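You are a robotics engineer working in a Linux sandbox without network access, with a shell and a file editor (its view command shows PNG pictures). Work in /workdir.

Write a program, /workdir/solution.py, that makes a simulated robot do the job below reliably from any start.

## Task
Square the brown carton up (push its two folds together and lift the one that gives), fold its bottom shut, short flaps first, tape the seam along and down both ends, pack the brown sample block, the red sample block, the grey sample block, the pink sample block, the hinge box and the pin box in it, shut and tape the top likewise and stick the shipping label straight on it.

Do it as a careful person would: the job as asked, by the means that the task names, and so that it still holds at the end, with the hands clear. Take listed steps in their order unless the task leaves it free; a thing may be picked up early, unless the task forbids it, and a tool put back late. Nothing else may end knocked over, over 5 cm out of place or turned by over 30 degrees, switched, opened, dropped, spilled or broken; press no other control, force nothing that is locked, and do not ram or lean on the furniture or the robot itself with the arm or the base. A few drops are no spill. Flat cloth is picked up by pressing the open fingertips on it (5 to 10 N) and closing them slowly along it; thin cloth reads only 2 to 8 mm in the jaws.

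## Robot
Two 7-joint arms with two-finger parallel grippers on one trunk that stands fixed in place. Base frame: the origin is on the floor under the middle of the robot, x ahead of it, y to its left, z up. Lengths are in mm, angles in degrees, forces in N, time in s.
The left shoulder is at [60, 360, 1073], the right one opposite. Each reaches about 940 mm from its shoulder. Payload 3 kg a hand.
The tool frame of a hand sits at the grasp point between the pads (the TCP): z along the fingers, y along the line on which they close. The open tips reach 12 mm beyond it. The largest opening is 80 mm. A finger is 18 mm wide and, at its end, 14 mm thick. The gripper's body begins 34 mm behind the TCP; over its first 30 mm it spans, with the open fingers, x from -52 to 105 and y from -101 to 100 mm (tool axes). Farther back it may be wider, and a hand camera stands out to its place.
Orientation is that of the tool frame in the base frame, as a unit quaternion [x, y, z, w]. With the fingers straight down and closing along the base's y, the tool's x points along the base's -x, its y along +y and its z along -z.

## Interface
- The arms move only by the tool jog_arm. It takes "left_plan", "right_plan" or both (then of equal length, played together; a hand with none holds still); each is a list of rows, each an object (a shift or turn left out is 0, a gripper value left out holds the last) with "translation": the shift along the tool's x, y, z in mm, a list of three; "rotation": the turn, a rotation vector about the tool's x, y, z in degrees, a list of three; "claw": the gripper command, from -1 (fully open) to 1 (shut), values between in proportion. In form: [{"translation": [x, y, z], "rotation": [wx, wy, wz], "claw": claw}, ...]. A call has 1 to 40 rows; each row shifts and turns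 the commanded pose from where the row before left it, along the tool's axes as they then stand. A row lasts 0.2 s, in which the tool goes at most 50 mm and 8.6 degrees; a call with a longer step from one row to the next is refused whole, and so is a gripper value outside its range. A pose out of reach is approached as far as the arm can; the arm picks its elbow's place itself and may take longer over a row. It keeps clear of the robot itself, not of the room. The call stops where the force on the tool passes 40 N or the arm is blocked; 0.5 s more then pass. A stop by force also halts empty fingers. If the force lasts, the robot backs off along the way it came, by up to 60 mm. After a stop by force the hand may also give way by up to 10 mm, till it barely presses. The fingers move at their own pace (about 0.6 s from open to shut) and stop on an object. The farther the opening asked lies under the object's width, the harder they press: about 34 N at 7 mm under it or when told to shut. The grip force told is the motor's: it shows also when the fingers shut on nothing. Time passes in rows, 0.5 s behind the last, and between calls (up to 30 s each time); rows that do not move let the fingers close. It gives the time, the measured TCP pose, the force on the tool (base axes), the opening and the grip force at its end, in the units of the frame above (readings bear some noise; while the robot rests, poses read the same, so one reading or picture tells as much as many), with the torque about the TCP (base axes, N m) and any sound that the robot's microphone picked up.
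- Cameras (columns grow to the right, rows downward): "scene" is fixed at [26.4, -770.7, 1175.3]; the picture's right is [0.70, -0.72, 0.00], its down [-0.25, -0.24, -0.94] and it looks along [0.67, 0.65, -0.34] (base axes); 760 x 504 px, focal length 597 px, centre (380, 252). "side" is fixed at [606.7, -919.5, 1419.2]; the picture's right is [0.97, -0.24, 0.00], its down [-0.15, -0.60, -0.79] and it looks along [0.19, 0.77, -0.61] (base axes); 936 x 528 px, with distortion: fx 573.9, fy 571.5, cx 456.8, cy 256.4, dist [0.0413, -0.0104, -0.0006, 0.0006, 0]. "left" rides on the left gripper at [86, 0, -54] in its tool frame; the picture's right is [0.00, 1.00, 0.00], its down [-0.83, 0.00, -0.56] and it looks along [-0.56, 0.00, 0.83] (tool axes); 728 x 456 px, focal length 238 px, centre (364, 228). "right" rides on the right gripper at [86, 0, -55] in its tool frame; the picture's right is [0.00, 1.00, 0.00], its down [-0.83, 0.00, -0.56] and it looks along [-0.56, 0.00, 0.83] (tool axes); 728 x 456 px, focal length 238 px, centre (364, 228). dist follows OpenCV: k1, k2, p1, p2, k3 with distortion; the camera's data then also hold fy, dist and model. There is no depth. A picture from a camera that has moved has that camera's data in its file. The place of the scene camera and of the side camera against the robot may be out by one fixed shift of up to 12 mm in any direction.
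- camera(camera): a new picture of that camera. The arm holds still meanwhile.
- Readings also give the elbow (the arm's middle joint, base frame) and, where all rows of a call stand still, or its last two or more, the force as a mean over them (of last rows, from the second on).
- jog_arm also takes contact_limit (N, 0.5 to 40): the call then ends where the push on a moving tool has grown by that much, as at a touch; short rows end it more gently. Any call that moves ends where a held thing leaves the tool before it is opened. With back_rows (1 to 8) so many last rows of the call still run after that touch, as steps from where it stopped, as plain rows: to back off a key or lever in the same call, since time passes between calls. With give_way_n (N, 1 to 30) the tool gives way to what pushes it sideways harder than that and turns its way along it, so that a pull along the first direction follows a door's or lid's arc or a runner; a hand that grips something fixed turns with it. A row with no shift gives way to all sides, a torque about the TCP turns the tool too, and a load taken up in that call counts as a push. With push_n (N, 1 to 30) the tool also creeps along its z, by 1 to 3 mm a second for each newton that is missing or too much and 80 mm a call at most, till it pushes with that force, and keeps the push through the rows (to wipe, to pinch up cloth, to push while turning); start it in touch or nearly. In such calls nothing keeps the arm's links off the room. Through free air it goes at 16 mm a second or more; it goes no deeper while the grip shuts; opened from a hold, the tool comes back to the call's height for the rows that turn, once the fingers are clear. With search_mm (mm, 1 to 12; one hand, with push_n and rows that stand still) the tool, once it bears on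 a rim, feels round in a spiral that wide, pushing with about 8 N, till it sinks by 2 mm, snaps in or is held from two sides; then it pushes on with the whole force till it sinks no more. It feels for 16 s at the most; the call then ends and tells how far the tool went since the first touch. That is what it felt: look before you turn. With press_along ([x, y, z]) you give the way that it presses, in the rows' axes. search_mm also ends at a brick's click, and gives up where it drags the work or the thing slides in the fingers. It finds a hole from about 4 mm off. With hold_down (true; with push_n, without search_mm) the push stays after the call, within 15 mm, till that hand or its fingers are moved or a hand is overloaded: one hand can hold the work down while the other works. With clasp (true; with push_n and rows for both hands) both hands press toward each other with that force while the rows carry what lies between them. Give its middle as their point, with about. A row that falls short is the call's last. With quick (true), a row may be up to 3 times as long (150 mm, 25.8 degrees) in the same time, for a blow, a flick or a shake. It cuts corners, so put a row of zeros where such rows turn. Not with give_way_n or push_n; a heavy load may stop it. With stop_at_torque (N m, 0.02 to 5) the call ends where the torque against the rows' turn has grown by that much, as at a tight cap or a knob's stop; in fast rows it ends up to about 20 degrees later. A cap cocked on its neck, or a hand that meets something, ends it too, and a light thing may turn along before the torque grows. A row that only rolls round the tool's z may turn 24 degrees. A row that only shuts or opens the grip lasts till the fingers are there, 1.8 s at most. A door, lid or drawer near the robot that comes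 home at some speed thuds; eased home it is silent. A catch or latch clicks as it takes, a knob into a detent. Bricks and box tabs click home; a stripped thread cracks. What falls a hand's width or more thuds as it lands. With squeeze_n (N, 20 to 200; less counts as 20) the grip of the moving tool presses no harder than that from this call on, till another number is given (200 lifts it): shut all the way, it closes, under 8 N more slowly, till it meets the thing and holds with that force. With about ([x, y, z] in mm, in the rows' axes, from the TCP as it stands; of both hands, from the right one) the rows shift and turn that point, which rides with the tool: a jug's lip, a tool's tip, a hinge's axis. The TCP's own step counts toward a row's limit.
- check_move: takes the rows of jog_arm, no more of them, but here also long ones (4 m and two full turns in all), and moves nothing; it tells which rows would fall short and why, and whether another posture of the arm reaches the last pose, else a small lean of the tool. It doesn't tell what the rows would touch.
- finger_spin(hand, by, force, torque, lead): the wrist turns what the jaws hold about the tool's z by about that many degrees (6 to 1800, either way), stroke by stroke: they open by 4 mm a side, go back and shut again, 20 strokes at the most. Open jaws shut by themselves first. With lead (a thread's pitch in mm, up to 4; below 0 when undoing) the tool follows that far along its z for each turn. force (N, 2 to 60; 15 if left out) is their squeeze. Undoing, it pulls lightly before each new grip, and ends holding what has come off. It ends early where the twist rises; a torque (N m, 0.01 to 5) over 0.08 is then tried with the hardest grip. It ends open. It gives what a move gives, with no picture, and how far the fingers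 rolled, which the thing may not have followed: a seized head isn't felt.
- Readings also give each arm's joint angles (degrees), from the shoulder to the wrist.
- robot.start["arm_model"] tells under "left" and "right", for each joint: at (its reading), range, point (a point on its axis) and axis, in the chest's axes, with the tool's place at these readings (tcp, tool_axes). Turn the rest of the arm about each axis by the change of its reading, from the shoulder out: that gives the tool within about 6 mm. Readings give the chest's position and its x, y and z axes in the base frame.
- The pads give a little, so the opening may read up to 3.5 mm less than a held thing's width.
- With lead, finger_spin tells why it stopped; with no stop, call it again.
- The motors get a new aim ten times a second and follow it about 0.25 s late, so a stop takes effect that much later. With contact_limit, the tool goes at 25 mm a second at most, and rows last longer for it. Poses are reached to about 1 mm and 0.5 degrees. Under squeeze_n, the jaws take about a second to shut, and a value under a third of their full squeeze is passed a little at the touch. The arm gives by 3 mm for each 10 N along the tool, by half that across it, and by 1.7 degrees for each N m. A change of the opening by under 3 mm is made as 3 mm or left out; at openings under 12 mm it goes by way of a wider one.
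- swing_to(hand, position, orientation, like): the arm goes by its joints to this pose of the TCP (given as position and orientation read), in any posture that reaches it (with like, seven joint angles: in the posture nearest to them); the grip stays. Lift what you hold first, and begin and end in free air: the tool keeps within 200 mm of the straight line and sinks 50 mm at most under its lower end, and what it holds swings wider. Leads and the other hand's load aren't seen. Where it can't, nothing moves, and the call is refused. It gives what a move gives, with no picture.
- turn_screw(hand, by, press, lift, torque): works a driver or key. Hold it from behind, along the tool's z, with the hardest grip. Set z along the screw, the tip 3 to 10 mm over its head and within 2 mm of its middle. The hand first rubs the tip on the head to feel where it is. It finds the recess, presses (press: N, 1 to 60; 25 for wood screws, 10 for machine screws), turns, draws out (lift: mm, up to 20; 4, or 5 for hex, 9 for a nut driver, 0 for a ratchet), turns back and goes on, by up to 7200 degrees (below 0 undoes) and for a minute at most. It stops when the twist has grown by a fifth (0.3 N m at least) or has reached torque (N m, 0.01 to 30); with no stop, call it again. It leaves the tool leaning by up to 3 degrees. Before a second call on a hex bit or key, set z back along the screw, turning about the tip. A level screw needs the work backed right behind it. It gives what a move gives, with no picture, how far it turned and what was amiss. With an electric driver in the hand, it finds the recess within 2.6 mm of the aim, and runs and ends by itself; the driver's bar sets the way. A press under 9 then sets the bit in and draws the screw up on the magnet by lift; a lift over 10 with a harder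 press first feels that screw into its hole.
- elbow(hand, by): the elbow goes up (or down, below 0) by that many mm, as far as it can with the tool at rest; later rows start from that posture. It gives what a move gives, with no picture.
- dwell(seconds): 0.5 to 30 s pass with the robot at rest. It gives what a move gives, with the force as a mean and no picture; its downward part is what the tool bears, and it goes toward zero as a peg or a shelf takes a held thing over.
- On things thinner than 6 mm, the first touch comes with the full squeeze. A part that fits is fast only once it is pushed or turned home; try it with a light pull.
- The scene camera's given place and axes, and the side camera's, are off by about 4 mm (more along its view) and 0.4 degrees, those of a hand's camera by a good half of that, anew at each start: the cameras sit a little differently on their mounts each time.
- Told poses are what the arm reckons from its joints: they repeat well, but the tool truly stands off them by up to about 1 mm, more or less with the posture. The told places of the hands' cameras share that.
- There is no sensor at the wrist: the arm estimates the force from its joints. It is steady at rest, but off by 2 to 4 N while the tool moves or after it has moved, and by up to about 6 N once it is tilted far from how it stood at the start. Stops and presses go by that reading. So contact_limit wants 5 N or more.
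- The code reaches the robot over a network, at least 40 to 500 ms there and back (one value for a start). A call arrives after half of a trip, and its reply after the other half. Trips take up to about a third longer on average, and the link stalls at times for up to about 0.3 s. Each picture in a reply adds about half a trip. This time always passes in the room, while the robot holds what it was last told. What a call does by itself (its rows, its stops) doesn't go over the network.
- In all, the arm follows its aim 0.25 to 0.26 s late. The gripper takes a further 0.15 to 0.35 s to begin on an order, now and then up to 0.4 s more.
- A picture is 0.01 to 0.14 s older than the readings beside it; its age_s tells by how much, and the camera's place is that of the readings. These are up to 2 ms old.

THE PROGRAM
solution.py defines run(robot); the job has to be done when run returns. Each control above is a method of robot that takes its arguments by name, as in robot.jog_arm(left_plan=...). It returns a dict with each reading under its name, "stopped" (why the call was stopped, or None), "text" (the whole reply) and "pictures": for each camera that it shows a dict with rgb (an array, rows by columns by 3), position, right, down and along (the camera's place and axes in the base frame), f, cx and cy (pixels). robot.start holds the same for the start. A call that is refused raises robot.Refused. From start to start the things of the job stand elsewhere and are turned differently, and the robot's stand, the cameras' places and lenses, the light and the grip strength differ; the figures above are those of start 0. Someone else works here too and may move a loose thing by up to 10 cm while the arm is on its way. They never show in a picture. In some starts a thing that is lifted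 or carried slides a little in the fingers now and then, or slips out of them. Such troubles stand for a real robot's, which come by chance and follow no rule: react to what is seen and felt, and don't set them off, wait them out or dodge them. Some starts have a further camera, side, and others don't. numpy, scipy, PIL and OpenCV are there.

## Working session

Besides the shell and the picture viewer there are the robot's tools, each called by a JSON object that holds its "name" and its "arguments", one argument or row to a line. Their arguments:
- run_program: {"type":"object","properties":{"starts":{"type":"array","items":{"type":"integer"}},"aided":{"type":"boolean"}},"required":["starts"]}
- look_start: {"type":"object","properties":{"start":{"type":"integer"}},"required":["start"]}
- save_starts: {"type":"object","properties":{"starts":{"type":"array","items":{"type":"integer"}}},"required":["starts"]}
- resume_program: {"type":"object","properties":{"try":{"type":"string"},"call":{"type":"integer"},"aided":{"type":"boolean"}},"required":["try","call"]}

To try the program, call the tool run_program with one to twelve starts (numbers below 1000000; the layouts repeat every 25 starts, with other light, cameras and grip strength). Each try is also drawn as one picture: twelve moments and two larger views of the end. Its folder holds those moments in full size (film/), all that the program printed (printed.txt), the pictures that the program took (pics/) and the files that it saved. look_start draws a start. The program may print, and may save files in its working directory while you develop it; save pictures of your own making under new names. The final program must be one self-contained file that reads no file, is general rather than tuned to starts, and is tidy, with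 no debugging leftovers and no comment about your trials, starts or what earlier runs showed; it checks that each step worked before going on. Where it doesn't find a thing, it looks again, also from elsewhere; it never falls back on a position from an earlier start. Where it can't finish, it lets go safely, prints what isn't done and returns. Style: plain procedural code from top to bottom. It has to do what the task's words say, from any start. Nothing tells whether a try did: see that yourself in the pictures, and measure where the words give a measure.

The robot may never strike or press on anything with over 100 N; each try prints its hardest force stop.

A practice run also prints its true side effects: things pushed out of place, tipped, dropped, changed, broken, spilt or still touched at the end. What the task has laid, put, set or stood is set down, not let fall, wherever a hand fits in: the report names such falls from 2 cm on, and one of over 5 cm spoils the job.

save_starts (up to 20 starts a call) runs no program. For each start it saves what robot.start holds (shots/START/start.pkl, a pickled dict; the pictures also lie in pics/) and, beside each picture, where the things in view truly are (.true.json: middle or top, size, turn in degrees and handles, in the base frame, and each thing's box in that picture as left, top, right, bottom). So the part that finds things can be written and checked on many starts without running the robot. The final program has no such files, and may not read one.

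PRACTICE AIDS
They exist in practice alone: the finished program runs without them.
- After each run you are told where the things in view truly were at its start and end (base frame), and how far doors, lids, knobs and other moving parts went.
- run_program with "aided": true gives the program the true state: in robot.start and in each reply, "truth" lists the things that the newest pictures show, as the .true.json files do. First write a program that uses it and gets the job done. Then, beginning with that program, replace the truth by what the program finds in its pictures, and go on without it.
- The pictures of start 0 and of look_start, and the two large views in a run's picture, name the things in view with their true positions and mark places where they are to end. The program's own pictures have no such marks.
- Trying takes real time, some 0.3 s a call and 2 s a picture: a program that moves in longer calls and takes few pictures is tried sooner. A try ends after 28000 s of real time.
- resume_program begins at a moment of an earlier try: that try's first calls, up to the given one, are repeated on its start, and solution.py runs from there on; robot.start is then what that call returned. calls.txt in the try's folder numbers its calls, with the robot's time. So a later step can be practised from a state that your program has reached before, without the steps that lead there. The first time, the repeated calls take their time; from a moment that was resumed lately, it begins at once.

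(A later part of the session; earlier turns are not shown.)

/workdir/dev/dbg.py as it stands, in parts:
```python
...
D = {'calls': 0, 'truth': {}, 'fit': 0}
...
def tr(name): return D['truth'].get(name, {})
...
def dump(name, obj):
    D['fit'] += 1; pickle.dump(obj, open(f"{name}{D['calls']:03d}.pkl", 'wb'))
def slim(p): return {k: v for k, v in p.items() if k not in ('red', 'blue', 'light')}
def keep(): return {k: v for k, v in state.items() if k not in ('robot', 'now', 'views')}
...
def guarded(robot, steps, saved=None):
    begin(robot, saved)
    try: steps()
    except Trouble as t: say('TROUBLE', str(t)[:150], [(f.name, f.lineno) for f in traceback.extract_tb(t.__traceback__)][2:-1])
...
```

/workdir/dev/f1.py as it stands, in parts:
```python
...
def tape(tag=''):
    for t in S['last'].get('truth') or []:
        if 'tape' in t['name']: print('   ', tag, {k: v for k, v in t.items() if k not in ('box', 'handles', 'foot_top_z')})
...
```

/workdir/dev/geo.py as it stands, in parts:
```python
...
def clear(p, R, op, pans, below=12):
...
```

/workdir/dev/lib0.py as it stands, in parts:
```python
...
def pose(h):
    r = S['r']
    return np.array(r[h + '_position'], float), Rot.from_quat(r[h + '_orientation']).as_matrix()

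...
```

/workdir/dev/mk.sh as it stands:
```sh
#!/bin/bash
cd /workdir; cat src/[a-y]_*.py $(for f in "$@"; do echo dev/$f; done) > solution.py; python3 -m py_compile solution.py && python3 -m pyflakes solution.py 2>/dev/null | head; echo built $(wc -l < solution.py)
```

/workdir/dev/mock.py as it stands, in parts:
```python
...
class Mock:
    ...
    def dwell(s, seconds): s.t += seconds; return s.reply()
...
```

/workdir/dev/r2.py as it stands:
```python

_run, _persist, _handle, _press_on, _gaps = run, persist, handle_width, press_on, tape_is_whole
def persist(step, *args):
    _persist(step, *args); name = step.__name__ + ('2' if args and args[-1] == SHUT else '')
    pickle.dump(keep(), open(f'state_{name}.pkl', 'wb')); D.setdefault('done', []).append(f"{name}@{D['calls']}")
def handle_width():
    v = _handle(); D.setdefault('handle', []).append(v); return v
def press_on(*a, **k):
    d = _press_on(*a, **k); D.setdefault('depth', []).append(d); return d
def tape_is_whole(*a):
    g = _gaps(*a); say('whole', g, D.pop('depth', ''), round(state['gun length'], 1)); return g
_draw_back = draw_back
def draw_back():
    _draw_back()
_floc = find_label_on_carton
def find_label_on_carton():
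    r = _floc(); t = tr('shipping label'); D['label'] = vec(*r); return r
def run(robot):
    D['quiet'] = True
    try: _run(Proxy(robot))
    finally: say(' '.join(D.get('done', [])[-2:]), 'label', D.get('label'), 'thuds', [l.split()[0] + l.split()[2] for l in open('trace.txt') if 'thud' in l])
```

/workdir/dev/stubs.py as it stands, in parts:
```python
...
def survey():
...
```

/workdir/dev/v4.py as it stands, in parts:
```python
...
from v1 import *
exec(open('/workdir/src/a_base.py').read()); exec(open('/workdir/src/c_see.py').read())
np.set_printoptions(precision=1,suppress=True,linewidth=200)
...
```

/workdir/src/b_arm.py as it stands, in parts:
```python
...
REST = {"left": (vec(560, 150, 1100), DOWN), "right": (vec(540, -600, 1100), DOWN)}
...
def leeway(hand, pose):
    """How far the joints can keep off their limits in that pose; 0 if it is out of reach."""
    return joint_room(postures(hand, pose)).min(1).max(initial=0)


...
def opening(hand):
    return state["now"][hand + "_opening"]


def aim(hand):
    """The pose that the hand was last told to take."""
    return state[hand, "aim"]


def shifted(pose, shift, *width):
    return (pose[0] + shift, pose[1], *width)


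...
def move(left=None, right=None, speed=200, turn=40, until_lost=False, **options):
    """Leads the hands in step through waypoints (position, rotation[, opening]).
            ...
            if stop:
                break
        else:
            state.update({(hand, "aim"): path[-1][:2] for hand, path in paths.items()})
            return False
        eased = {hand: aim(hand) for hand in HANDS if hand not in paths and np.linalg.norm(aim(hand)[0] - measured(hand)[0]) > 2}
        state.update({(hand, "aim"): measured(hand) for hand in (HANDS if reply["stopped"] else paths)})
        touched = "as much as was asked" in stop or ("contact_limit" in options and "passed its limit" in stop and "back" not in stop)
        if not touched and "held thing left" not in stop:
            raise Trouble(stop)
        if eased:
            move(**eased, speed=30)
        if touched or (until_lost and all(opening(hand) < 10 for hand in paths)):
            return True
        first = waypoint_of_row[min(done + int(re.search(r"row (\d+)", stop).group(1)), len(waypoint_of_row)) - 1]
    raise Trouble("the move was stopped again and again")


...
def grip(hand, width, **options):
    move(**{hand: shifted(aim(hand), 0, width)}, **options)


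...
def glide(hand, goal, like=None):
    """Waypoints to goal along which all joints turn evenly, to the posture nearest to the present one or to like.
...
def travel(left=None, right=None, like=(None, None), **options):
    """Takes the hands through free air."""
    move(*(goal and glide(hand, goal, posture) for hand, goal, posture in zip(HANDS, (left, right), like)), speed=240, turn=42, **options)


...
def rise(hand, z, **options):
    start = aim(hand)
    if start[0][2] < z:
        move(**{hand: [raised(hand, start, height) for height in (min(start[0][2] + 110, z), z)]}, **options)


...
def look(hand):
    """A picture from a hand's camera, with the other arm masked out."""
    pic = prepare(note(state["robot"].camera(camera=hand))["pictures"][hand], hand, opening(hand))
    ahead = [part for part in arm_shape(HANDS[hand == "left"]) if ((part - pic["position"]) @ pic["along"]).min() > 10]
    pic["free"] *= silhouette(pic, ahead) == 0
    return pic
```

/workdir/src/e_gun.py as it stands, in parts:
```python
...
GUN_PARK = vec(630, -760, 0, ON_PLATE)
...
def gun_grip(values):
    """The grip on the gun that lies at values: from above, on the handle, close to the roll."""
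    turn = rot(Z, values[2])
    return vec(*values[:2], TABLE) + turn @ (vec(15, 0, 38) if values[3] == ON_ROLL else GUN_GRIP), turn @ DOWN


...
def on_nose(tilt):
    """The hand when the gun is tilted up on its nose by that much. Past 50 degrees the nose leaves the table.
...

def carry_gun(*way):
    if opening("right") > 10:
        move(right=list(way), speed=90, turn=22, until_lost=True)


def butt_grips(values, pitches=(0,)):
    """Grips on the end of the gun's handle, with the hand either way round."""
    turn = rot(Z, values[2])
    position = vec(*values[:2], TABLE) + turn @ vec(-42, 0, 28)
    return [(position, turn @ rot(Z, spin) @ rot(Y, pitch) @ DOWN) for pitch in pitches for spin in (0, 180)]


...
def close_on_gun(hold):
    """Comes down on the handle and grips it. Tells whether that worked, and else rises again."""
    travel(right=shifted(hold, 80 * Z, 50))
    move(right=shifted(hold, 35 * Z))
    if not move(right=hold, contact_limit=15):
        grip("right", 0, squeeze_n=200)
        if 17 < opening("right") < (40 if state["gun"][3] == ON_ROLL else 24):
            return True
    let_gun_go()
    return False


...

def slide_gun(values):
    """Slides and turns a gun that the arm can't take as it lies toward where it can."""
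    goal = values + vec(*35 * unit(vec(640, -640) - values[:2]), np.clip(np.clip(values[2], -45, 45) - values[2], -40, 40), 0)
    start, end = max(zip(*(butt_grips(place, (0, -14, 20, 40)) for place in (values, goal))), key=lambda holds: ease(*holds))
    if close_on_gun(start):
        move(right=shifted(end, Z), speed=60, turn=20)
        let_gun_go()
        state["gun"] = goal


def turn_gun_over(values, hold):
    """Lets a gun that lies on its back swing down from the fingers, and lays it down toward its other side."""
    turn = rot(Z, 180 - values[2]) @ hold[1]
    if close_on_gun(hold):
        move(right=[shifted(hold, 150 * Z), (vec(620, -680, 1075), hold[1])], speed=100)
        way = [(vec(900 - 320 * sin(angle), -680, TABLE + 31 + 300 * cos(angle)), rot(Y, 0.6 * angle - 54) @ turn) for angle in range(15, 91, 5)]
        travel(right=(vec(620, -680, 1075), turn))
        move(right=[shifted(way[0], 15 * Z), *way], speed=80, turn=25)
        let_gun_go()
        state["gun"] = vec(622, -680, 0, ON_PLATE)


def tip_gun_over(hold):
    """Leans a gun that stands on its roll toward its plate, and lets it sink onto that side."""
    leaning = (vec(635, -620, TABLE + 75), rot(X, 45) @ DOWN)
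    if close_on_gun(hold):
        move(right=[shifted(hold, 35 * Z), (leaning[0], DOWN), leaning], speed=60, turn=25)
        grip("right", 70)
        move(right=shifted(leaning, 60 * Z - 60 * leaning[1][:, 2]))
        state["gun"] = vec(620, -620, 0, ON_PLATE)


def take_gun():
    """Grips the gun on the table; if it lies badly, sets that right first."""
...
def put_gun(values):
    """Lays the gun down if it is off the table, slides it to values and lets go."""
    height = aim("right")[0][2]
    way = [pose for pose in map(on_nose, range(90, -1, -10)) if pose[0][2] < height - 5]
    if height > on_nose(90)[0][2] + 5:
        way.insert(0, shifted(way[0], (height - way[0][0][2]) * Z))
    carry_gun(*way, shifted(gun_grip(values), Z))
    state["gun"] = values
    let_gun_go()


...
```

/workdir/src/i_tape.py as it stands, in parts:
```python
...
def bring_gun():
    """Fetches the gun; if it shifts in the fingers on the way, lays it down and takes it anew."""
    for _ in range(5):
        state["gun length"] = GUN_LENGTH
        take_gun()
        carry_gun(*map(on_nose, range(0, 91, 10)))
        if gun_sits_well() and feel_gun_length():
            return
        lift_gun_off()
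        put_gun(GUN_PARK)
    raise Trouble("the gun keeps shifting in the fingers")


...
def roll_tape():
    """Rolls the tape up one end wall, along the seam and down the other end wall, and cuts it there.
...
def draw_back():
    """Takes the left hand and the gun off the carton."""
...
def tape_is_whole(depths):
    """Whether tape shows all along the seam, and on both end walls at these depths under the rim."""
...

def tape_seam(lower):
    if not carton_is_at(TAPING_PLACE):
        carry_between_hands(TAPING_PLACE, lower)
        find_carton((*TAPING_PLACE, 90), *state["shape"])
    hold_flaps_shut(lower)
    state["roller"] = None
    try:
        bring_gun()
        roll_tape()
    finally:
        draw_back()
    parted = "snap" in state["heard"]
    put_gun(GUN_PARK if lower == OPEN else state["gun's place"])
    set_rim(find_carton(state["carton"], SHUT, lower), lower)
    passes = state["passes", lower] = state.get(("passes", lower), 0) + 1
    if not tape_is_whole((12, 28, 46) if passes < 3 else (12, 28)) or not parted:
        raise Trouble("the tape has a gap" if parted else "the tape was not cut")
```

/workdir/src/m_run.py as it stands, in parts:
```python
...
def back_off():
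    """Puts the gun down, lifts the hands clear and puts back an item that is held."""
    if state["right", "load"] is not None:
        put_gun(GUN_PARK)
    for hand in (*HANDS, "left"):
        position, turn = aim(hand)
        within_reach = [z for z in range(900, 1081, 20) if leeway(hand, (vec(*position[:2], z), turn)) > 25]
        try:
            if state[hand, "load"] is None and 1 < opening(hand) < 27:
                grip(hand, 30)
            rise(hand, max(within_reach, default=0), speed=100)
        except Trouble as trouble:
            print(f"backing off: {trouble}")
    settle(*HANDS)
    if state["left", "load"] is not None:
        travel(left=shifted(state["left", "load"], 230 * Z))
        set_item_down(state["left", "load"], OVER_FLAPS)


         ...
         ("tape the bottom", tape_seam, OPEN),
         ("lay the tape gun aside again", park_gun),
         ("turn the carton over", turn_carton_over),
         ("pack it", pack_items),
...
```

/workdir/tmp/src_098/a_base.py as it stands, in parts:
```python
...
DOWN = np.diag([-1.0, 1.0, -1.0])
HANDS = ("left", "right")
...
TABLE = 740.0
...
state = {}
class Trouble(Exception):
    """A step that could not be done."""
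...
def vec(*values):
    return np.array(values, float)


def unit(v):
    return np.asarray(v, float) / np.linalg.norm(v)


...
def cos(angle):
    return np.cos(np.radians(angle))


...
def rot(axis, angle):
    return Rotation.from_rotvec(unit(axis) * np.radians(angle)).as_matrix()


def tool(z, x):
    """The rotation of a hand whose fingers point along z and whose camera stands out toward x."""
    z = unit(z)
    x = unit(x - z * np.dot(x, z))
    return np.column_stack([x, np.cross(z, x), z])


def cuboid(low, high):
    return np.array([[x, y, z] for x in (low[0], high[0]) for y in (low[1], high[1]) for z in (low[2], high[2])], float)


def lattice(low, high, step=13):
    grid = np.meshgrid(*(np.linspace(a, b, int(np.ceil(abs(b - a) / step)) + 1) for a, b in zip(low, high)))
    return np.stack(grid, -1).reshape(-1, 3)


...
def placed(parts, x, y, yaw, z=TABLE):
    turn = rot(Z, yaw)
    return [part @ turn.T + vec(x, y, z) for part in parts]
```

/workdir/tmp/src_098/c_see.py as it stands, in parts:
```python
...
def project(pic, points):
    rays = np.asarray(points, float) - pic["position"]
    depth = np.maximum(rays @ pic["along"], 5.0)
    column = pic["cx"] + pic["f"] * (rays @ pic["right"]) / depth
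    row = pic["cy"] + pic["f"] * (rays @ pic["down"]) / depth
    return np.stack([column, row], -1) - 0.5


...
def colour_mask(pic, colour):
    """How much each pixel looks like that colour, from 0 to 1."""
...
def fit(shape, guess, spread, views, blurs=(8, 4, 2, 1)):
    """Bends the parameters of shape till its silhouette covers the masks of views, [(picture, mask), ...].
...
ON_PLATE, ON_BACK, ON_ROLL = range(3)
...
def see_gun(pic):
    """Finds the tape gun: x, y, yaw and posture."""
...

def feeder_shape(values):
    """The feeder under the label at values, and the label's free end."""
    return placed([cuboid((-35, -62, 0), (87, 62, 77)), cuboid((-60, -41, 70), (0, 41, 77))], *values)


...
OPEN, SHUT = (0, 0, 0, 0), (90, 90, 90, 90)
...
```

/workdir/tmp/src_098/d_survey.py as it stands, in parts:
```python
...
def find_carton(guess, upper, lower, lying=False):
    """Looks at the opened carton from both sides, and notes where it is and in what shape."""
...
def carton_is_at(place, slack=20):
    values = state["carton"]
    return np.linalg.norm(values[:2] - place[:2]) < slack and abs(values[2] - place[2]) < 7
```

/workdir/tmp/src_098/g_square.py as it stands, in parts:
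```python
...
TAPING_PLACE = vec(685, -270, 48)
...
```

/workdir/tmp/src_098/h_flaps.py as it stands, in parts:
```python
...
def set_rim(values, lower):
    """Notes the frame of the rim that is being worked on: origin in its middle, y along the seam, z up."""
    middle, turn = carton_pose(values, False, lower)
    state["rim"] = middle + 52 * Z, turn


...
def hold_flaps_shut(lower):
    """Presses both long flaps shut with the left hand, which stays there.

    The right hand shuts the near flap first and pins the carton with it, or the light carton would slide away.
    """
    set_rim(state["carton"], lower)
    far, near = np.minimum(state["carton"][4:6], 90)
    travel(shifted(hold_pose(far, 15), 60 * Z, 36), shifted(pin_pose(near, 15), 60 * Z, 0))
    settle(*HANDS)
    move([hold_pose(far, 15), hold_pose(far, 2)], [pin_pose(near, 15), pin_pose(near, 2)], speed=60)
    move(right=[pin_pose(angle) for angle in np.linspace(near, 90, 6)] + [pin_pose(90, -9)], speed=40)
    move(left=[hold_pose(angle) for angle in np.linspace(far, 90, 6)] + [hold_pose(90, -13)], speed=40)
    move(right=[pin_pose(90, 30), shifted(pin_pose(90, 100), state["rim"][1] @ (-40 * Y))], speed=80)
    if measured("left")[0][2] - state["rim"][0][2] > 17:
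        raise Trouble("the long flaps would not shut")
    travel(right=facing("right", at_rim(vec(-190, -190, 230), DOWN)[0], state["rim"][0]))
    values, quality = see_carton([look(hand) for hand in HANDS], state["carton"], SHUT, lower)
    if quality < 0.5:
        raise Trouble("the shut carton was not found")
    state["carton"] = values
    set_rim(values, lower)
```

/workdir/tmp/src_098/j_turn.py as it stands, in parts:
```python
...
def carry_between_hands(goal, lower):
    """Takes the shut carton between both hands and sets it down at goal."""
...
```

View /workdir/tmp/m.png

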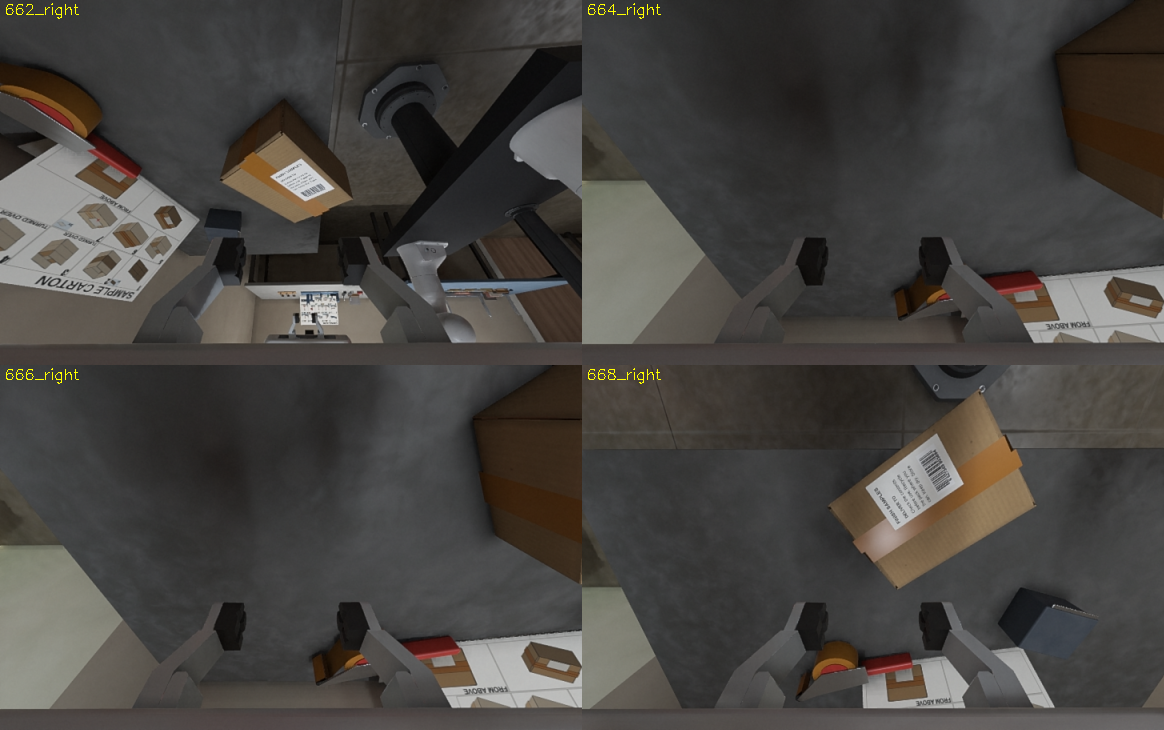

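```bash
cd /workdir && cp -r src tmp/src_105 && python3 - <<'E'
def sub(p, old, new):
    s=open(p).read(); assert s.count(old)==1, (p, old, s.count(old)); open(p,'w').write(s.replace(old,new))
def between(p, a, b, new):
    s=open(p).read(); i=s.index(a); j=s.index(b,i) if b else len(s); open(p,'w').write(s[:i]+new+s[j:])

sub('src/c_see.py','def feeder_shape(values):','''def handle_shape(values):
    """The gun's handle alone, by its middle, a heading and how steeply it rises that way."""
    return placed([cuboid((-63, -13, -13), (63, 13, 13)) @ rot(Y, values[4])], *values[[0, 1, 3, 2]])


def see_handle(pics):
    """Finds the gun's handle, however it stands, in pictures from several places."""
    def redness(points):
        return sum(cv2.remap(image, project(pic, points).astype(np.float32), None, cv2.INTER_LINEAR) for pic, image in evidence)

    views = [(pic, colour_mask(pic, "red")) for pic in pics]
    evidence = [(pic, (2 * mask - 1) * pic["free"]) for pic, mask in views]
    layers = [lattice((520, -900, z), (1000, -340, z), 10) for z in np.arange(TABLE + 20, TABLE + 240, 10)]
    points = np.array(layers)[redness(np.array(layers)) > 1.5][:5000]
    if not len(points):
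        return None, 0
    best = (-9,)
    for yaw, pitch in np.mgrid[0:360:15, 0:61:15].reshape(2, -1).T:
        scores = redness(points[:, None] + np.outer(np.linspace(-55, 55, 5), rot(Z, yaw) @ rot(Y, -pitch) @ X)).mean(1)
        best = max(best, (scores.max(), *points[scores.argmax()], yaw, pitch))
    return fit(handle_shape, best[1:], (8, 8, 8, 6, 6), views, (4, 2))


def feeder_shape(values):''')

between('src/e_gun.py','def butt_grips(','def turn_gun_over(','''def turning_to(pose):
    """Waypoints that turn the upright right hand to pose, the way round that its wrist can go."""
    return [(pose[0], tool(-Z, turn[:, 0])) for _, turn in glide("right", pose)]


def slide_gun(pose):
    """Slides the held gun over the table; a wide turn is made where there is room for it."""
    if np.trace(aim("right")[1].T @ pose[1]) < 1 + 2 * cos(40):
        carry_gun((on_nose(0)[0], aim("right")[1]))
        carry_gun(*turning_to((on_nose(0)[0], pose[1])))
    carry_gun(pose)


def butt_grips(values, pitches=(0,)):
    """Grips on the end of the gun's handle, with the hand either way round."""
    turn = rot(Z, values[2])
    position = vec(*values[:2], TABLE) + turn @ vec(-42, 0, 28)
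    return [(position, turn @ rot(Z, spin) @ rot(Y, pitch) @ DOWN) for pitch in pitches for spin in (0, 180)]


def ease(*holds):
    return min(25, *(leeway("right", hold) for hold in holds))


def close_on_gun(hold, widest=24):
    """Comes down on the handle and grips it. Tells whether that worked, and else rises again."""
    travel(right=shifted(hold, 80 * Z, 50))
    move(right=shifted(hold, 35 * Z))
    if not move(right=hold, contact_limit=15):
        grip("right", 0, squeeze_n=200)
        if 17 < opening("right") < widest:
            return True
    let_gun_go(None)
    return False


def let_gun_go(values):
    """Opens the hand and rises. The gun is then expected at values, unless it had slipped out before."""
    state["gun"], state["right", "load"] = values if opening("right") > 10 else None, None
    grip("right", 50)
    rise("right", TABLE + 150)


def lay_handle_down(handle):
    """Takes a gun that stands on its nose or leans on something by the upper end of its handle, and lowers that in the open."""
    heading, rising = rot(Z, handle[3]), min(handle[4], 40)
    position = handle[:3] + heading @ rot(Y, -handle[4]) @ (rising * X)
    x, y, _ = vec(690, -640, 0) + heading @ (2 * rising * X)
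    hold = max(((position, heading @ rot(Z, spin) @ DOWN) for spin in (180, 0)), key=ease)
    if close_on_gun(hold, 42):
        carry_gun((vec(x, y, position[2]), hold[1]), (vec(x, y, min(position[2], TABLE + 55)), hold[1]))
        let_gun_go(None)


def search_gun():
    """Looks for the gun from high up, and lays it down if it doesn't lie on the table."""
    rise("right", 1030)
    pics = []
    for x, y in ((640, -680), (780, -520), (660, -420)):
        travel(right=(vec(x, y, 1050), rot(Y, 15) @ DOWN, 50))
        pics.append(look("right"))
    values, quality = max(map(see_gun, pics), key=lambda seen: seen[1])
    handle, certainty = see_handle(pics)
    state["gun"] = values if quality > 0.5 else None
    if certainty > 0.5 and (handle[2] > TABLE + 55 or quality <= 0.5):
        lay_handle_down(handle)


def find_gun():
    """Looks at the gun from close above. If it is not where it was expected, searches for it."""
    for _ in range(8):
        if state["gun"] is None:
            search_gun()
            continue
        x, y = state["gun"][:2]
        travel(right=(vec(min(x + 30, 60 + np.sqrt(max(750 ** 2 - (y + 360) ** 2, 0))), y, TABLE + 180), DOWN, 50))
        values, quality = see_gun(look("right"))
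        state["gun"] = values if quality > 0.5 else None
        if quality > 0.5 and np.linalg.norm(values[:2] - (x, y)) < 25:
            return values
    raise Trouble("the tape gun was not found")


def draw_gun_near(values):
    """Slides and turns a gun that the arm can't take as it lies toward where it can."""
    goal = values + vec(*35 * unit(vec(640, -640) - values[:2]), np.clip(np.clip(values[2], -45, 45) - values[2], -40, 40), 0)
    start, end = max(zip(*(butt_grips(place, (0, -14, 20, 40)) for place in (values, goal))), key=lambda holds: ease(*holds))
    if close_on_gun(start, 40):
        carry_gun(shifted(end, Z))
        let_gun_go(goal)


''')
sub('src/e_gun.py','''        let_gun_go()
        state["gun"] = vec(622, -680, 0, ON_PLATE)''','''        let_gun_go(vec(622, -680, 0, ON_PLATE))''')
sub('src/e_gun.py','''    if close_on_gun(hold):
        move(right=[shifted(hold, 35 * Z), (leaning[0], DOWN), leaning], speed=60, turn=25)
''','''    if close_on_gun(hold, 40):
        carry_gun(shifted(hold, 35 * Z), (leaning[0], hold[1]))
        carry_gun(*turning_to((leaning[0], DOWN)), leaning)
''')
sub('src/e_gun.py','''        move(right=shifted(leaning, 60 * Z - 60 * leaning[1][:, 2]))
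        state["gun"] = vec(620, -620, 0, ON_PLATE)''','''        move(right=shifted(aim("right"), 60 * Z - 60 * aim("right")[1][:, 2]))
        state["gun"] = None''')
sub('src/e_gun.py','''            slide_gun(values)
''','''            draw_gun_near(values)
''')
sub('src/e_gun.py','''    carry_gun(*way, shifted(gun_grip(values), Z))
    state["gun"] = values
    let_gun_go()''','''    carry_gun(*way)
    slide_gun(shifted(gun_grip(values), Z))
    let_gun_go(values)''')
sub('src/e_gun.py','''    if opening("right") > 10:
        move(right=list(way)''','''    if way and opening("right") > 10:
        move(right=list(way)''')

sub('src/i_tape.py','''        carry_gun(*map(on_nose, range(0, 91, 10)))''','''        slide_gun(on_nose(0))
        carry_gun(*map(on_nose, range(10, 91, 10)))''')
between('src/i_tape.py','def tape_seam(',None,'''def lay_tape(lower):
    if not carton_is_at(TAPING_PLACE):
        carry_between_hands(TAPING_PLACE, lower)
        find_carton((*TAPING_PLACE, 90), *state["shape"])
    hold_flaps_shut(lower)
    state["roller"] = None
    try:
        bring_gun()
        roll_tape()
    finally:
        draw_back()
    if "snap" not in state["heard"]:
        raise Trouble("the tape was not cut")
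    state["taped", lower], state["passes", lower] = True, state.get(("passes", lower), 0) + 1
    put_gun(GUN_PARK if lower == OPEN else state["gun's place"])


def tape_seam(lower):
    """Tapes the seam that is on top, puts the gun away and checks the tape. After two passes, shorter ends will do."""
    if not state.get(("taped", lower)):
        lay_tape(lower)
    (park_gun if lower == OPEN else put_gun_back)()
    set_rim(find_carton(state["carton"], SHUT, lower), lower)
    if not tape_is_whole((12, 28, 46) if state["passes", lower] < 3 else (12, 28)):
        state["taped", lower] = False
        raise Trouble("the tape has a gap")
''')
sub('src/m_run.py','''         ("lay the tape gun aside again", park_gun),
''','')
sub('src/m_run.py','''    if state["right", "load"] is not None:
        put_gun(GUN_PARK)
''','''    if state["right", "load"] is not None:
        try:
            put_gun(GUN_PARK)
        except Trouble as trouble:
            print(f"putting the gun down: {trouble}")
            let_gun_go(None)
''')
sub('src/m_run.py','''1 < opening(hand) < 27:
                grip(hand, 30)''','''1 < opening(hand) < 35:
                grip(hand, max(30, opening(hand) + 10))''')
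sub('src/b_arm.py','''        if not touched and "held thing left" not in stop:
            raise Trouble(stop)
        if eased:
            move(**eased, speed=30)
        if touched or (until_lost and all(opening(hand) < 10 for hand in paths)):
            return True''','''        lost = until_lost and all(opening(hand) < 10 for hand in paths)
        if not touched and not lost and "held thing left" not in stop:
            raise Trouble(stop)
        if eased:
            move(**eased, speed=30)
        if touched or lost:
            return True''')
sub('src/h_flaps.py','''    if quality < 0.5:
        raise Trouble("the shut carton was not found")''','''    if quality < 0.3 or np.linalg.norm(values[:2] - state["carton"][:2]) > 30:
        raise Trouble("the shut carton was not found")''')
E
grep -n "let_gun_go\|close_on_gun" src/*.py dev/stubs.py | cut -c1-110; cat dev/stubs.py | head -60; bash dev/mk.sh dbg.py r2.py && bash dev/dry.sh 13 3
```

```text
src/e_gun.py:62:def close_on_gun(hold, widest=24):
src/e_gun.py:70:    let_gun_go(None)
src/e_gun.py:74:def let_gun_go(values):
src/e_gun.py:87:    if close_on_gun(hold, 42):
src/e_gun.py:89:        let_gun_go(None)
src/e_gun.py:125:    if close_on_gun(start, 40):
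src/e_gun.py:127:        let_gun_go(goal)
src/e_gun.py:133:    if close_on_gun(hold):
src/e_gun.py:138:        let_gun_go(vec(622, -680, 0, ON_PLATE))
src/e_gun.py:144:    if close_on_gun(hold, 40):
src/e_gun.py:163:        elif close_on_gun(hold):
src/e_gun.py:178:    let_gun_go(values)
src/m_run.py:12:            let_gun_go(None)
import os
_survey = S.survey
def survey():
    _survey()
    S.see_gun = lambda pic: (S.state['gun'], 1)
    if os.environ.get('BACK'): S.state['gun'][3] = 1
    S.see_flat_carton = lambda pic: ((S.vec(*S.SQUARING_PLACE[:2], 3) if flat.pop() else S.state['carton']), 1)
    S._see_carton = lambda pics, guess, upper, lower, lying=False: (S.vec(*guess[:4], *upper), 1)
    S.see_item = lambda pic, name, size, others: (S.state['items'][name].copy(), 1)
    S.see_item_near = lambda pic, name, size, guess: (S.state['items'][name].copy(), 1)
    S.see_label = lambda pic, *a: (S.vec(*S.state['carton'][:2], S.state['carton'][2] + 90), 1) if a else (S.state['label'], 1 if 'find_label' in [f.name for f in traceback.extract_stack()] else 0)
    S.dump = lambda *a: None
    S._handle = lambda: 150
flat = [1] * 20 + [0]
S.survey = survey
S.STEPS = ((S.STEPS[0][0], survey),) + S.STEPS[1:]
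def MOCK_WIDTH(h, p):
    names = [f.name for f in traceback.extract_stack()]
    f = sys._getframe()
    while f and f.f_code.co_name != 'bring_item': f = f.f_back
    if f: return S.gripped_width(f.f_locals['name'], f.f_locals['way'])
    return 22 if 'take_gun' in names else 0
S.MOCK_WIDTH = MOCK_WIDTH
S.peek = lambda *a: None
S.probe = lambda *a: None
S.watch_carton = lambda: S.vec(0, 0)
_tg = S.tape_is_whole
S.tape_is_whole = lambda *a: _tg(*a) or True
built 2004
   WARN ('bring_item', 1157) left limit [  -9.   37.   -9. -115.   12.  151. -162.] at [625. 165. 770.]
[404 795s] whole False [0, 0, 0, 0, 0] 175.0
The carton is packed, taped and labelled.
```

```bash
cd /workdir && cat > dev/x3.py <<'E'

LOG = []
def logged(name):
    f = globals()[name]
    def w(*a, **k):
        LOG.append(name[:6]); return f(*a, **k)
    globals()[name] = w
for n in ('search_gun', 'lay_handle_down', 'draw_gun_near', 'turn_gun_over', 'tip_gun_over'): logged(n)
_see_handle = see_handle
def see_handle(pics):
    v, q = _see_handle(pics); g = tr('red tape gun')
    dump('handle', dict(pics=[slim(p) for p in pics], truth=g, state=keep()))
    LOG.append(f"{None if v is None else np.round(v).astype(int).tolist()}q{q:.1f}e{np.linalg.norm(v[:3] - g['handles'][0]) if v is not None and g else -1:.0f}")
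    return v, q
def run(robot):
    def steps():
        for h in HANDS: state[h, 'load'] = None
        state['shape'] = None
        survey(); travel(left=REST['left'])
        rng = np.random.default_rng(int(state['gun'][0] * 100))
        for k in range(5):
            take_gun(); slide_gun(on_nose(0))
            t = rng.choice([55, 70, 90, 90]); up = rng.uniform(0, 120) * (t == 90)
            carry_gun(*map(on_nose, range(10, t + 1, 5)), shifted(on_nose(t), up * Z))
            grip('right', 27); state['robot'].dwell(seconds=1.5); let_gun_go(None)
            c = D['calls']; LOG.clear()
            try: persist(put_gun_back); r = 'ok'
            except Trouble as e: r = 'FAIL'
            g = tr('red tape gun'); print(k, t, round(up), r, c, D['calls'] - c, ' '.join(LOG), g.get('handles') if r != 'ok' else '')
            if r != 'ok': break
    guarded(robot, steps)
E
bash dev/mk.sh dbg.py x3.py
```

```text
built 2014
```

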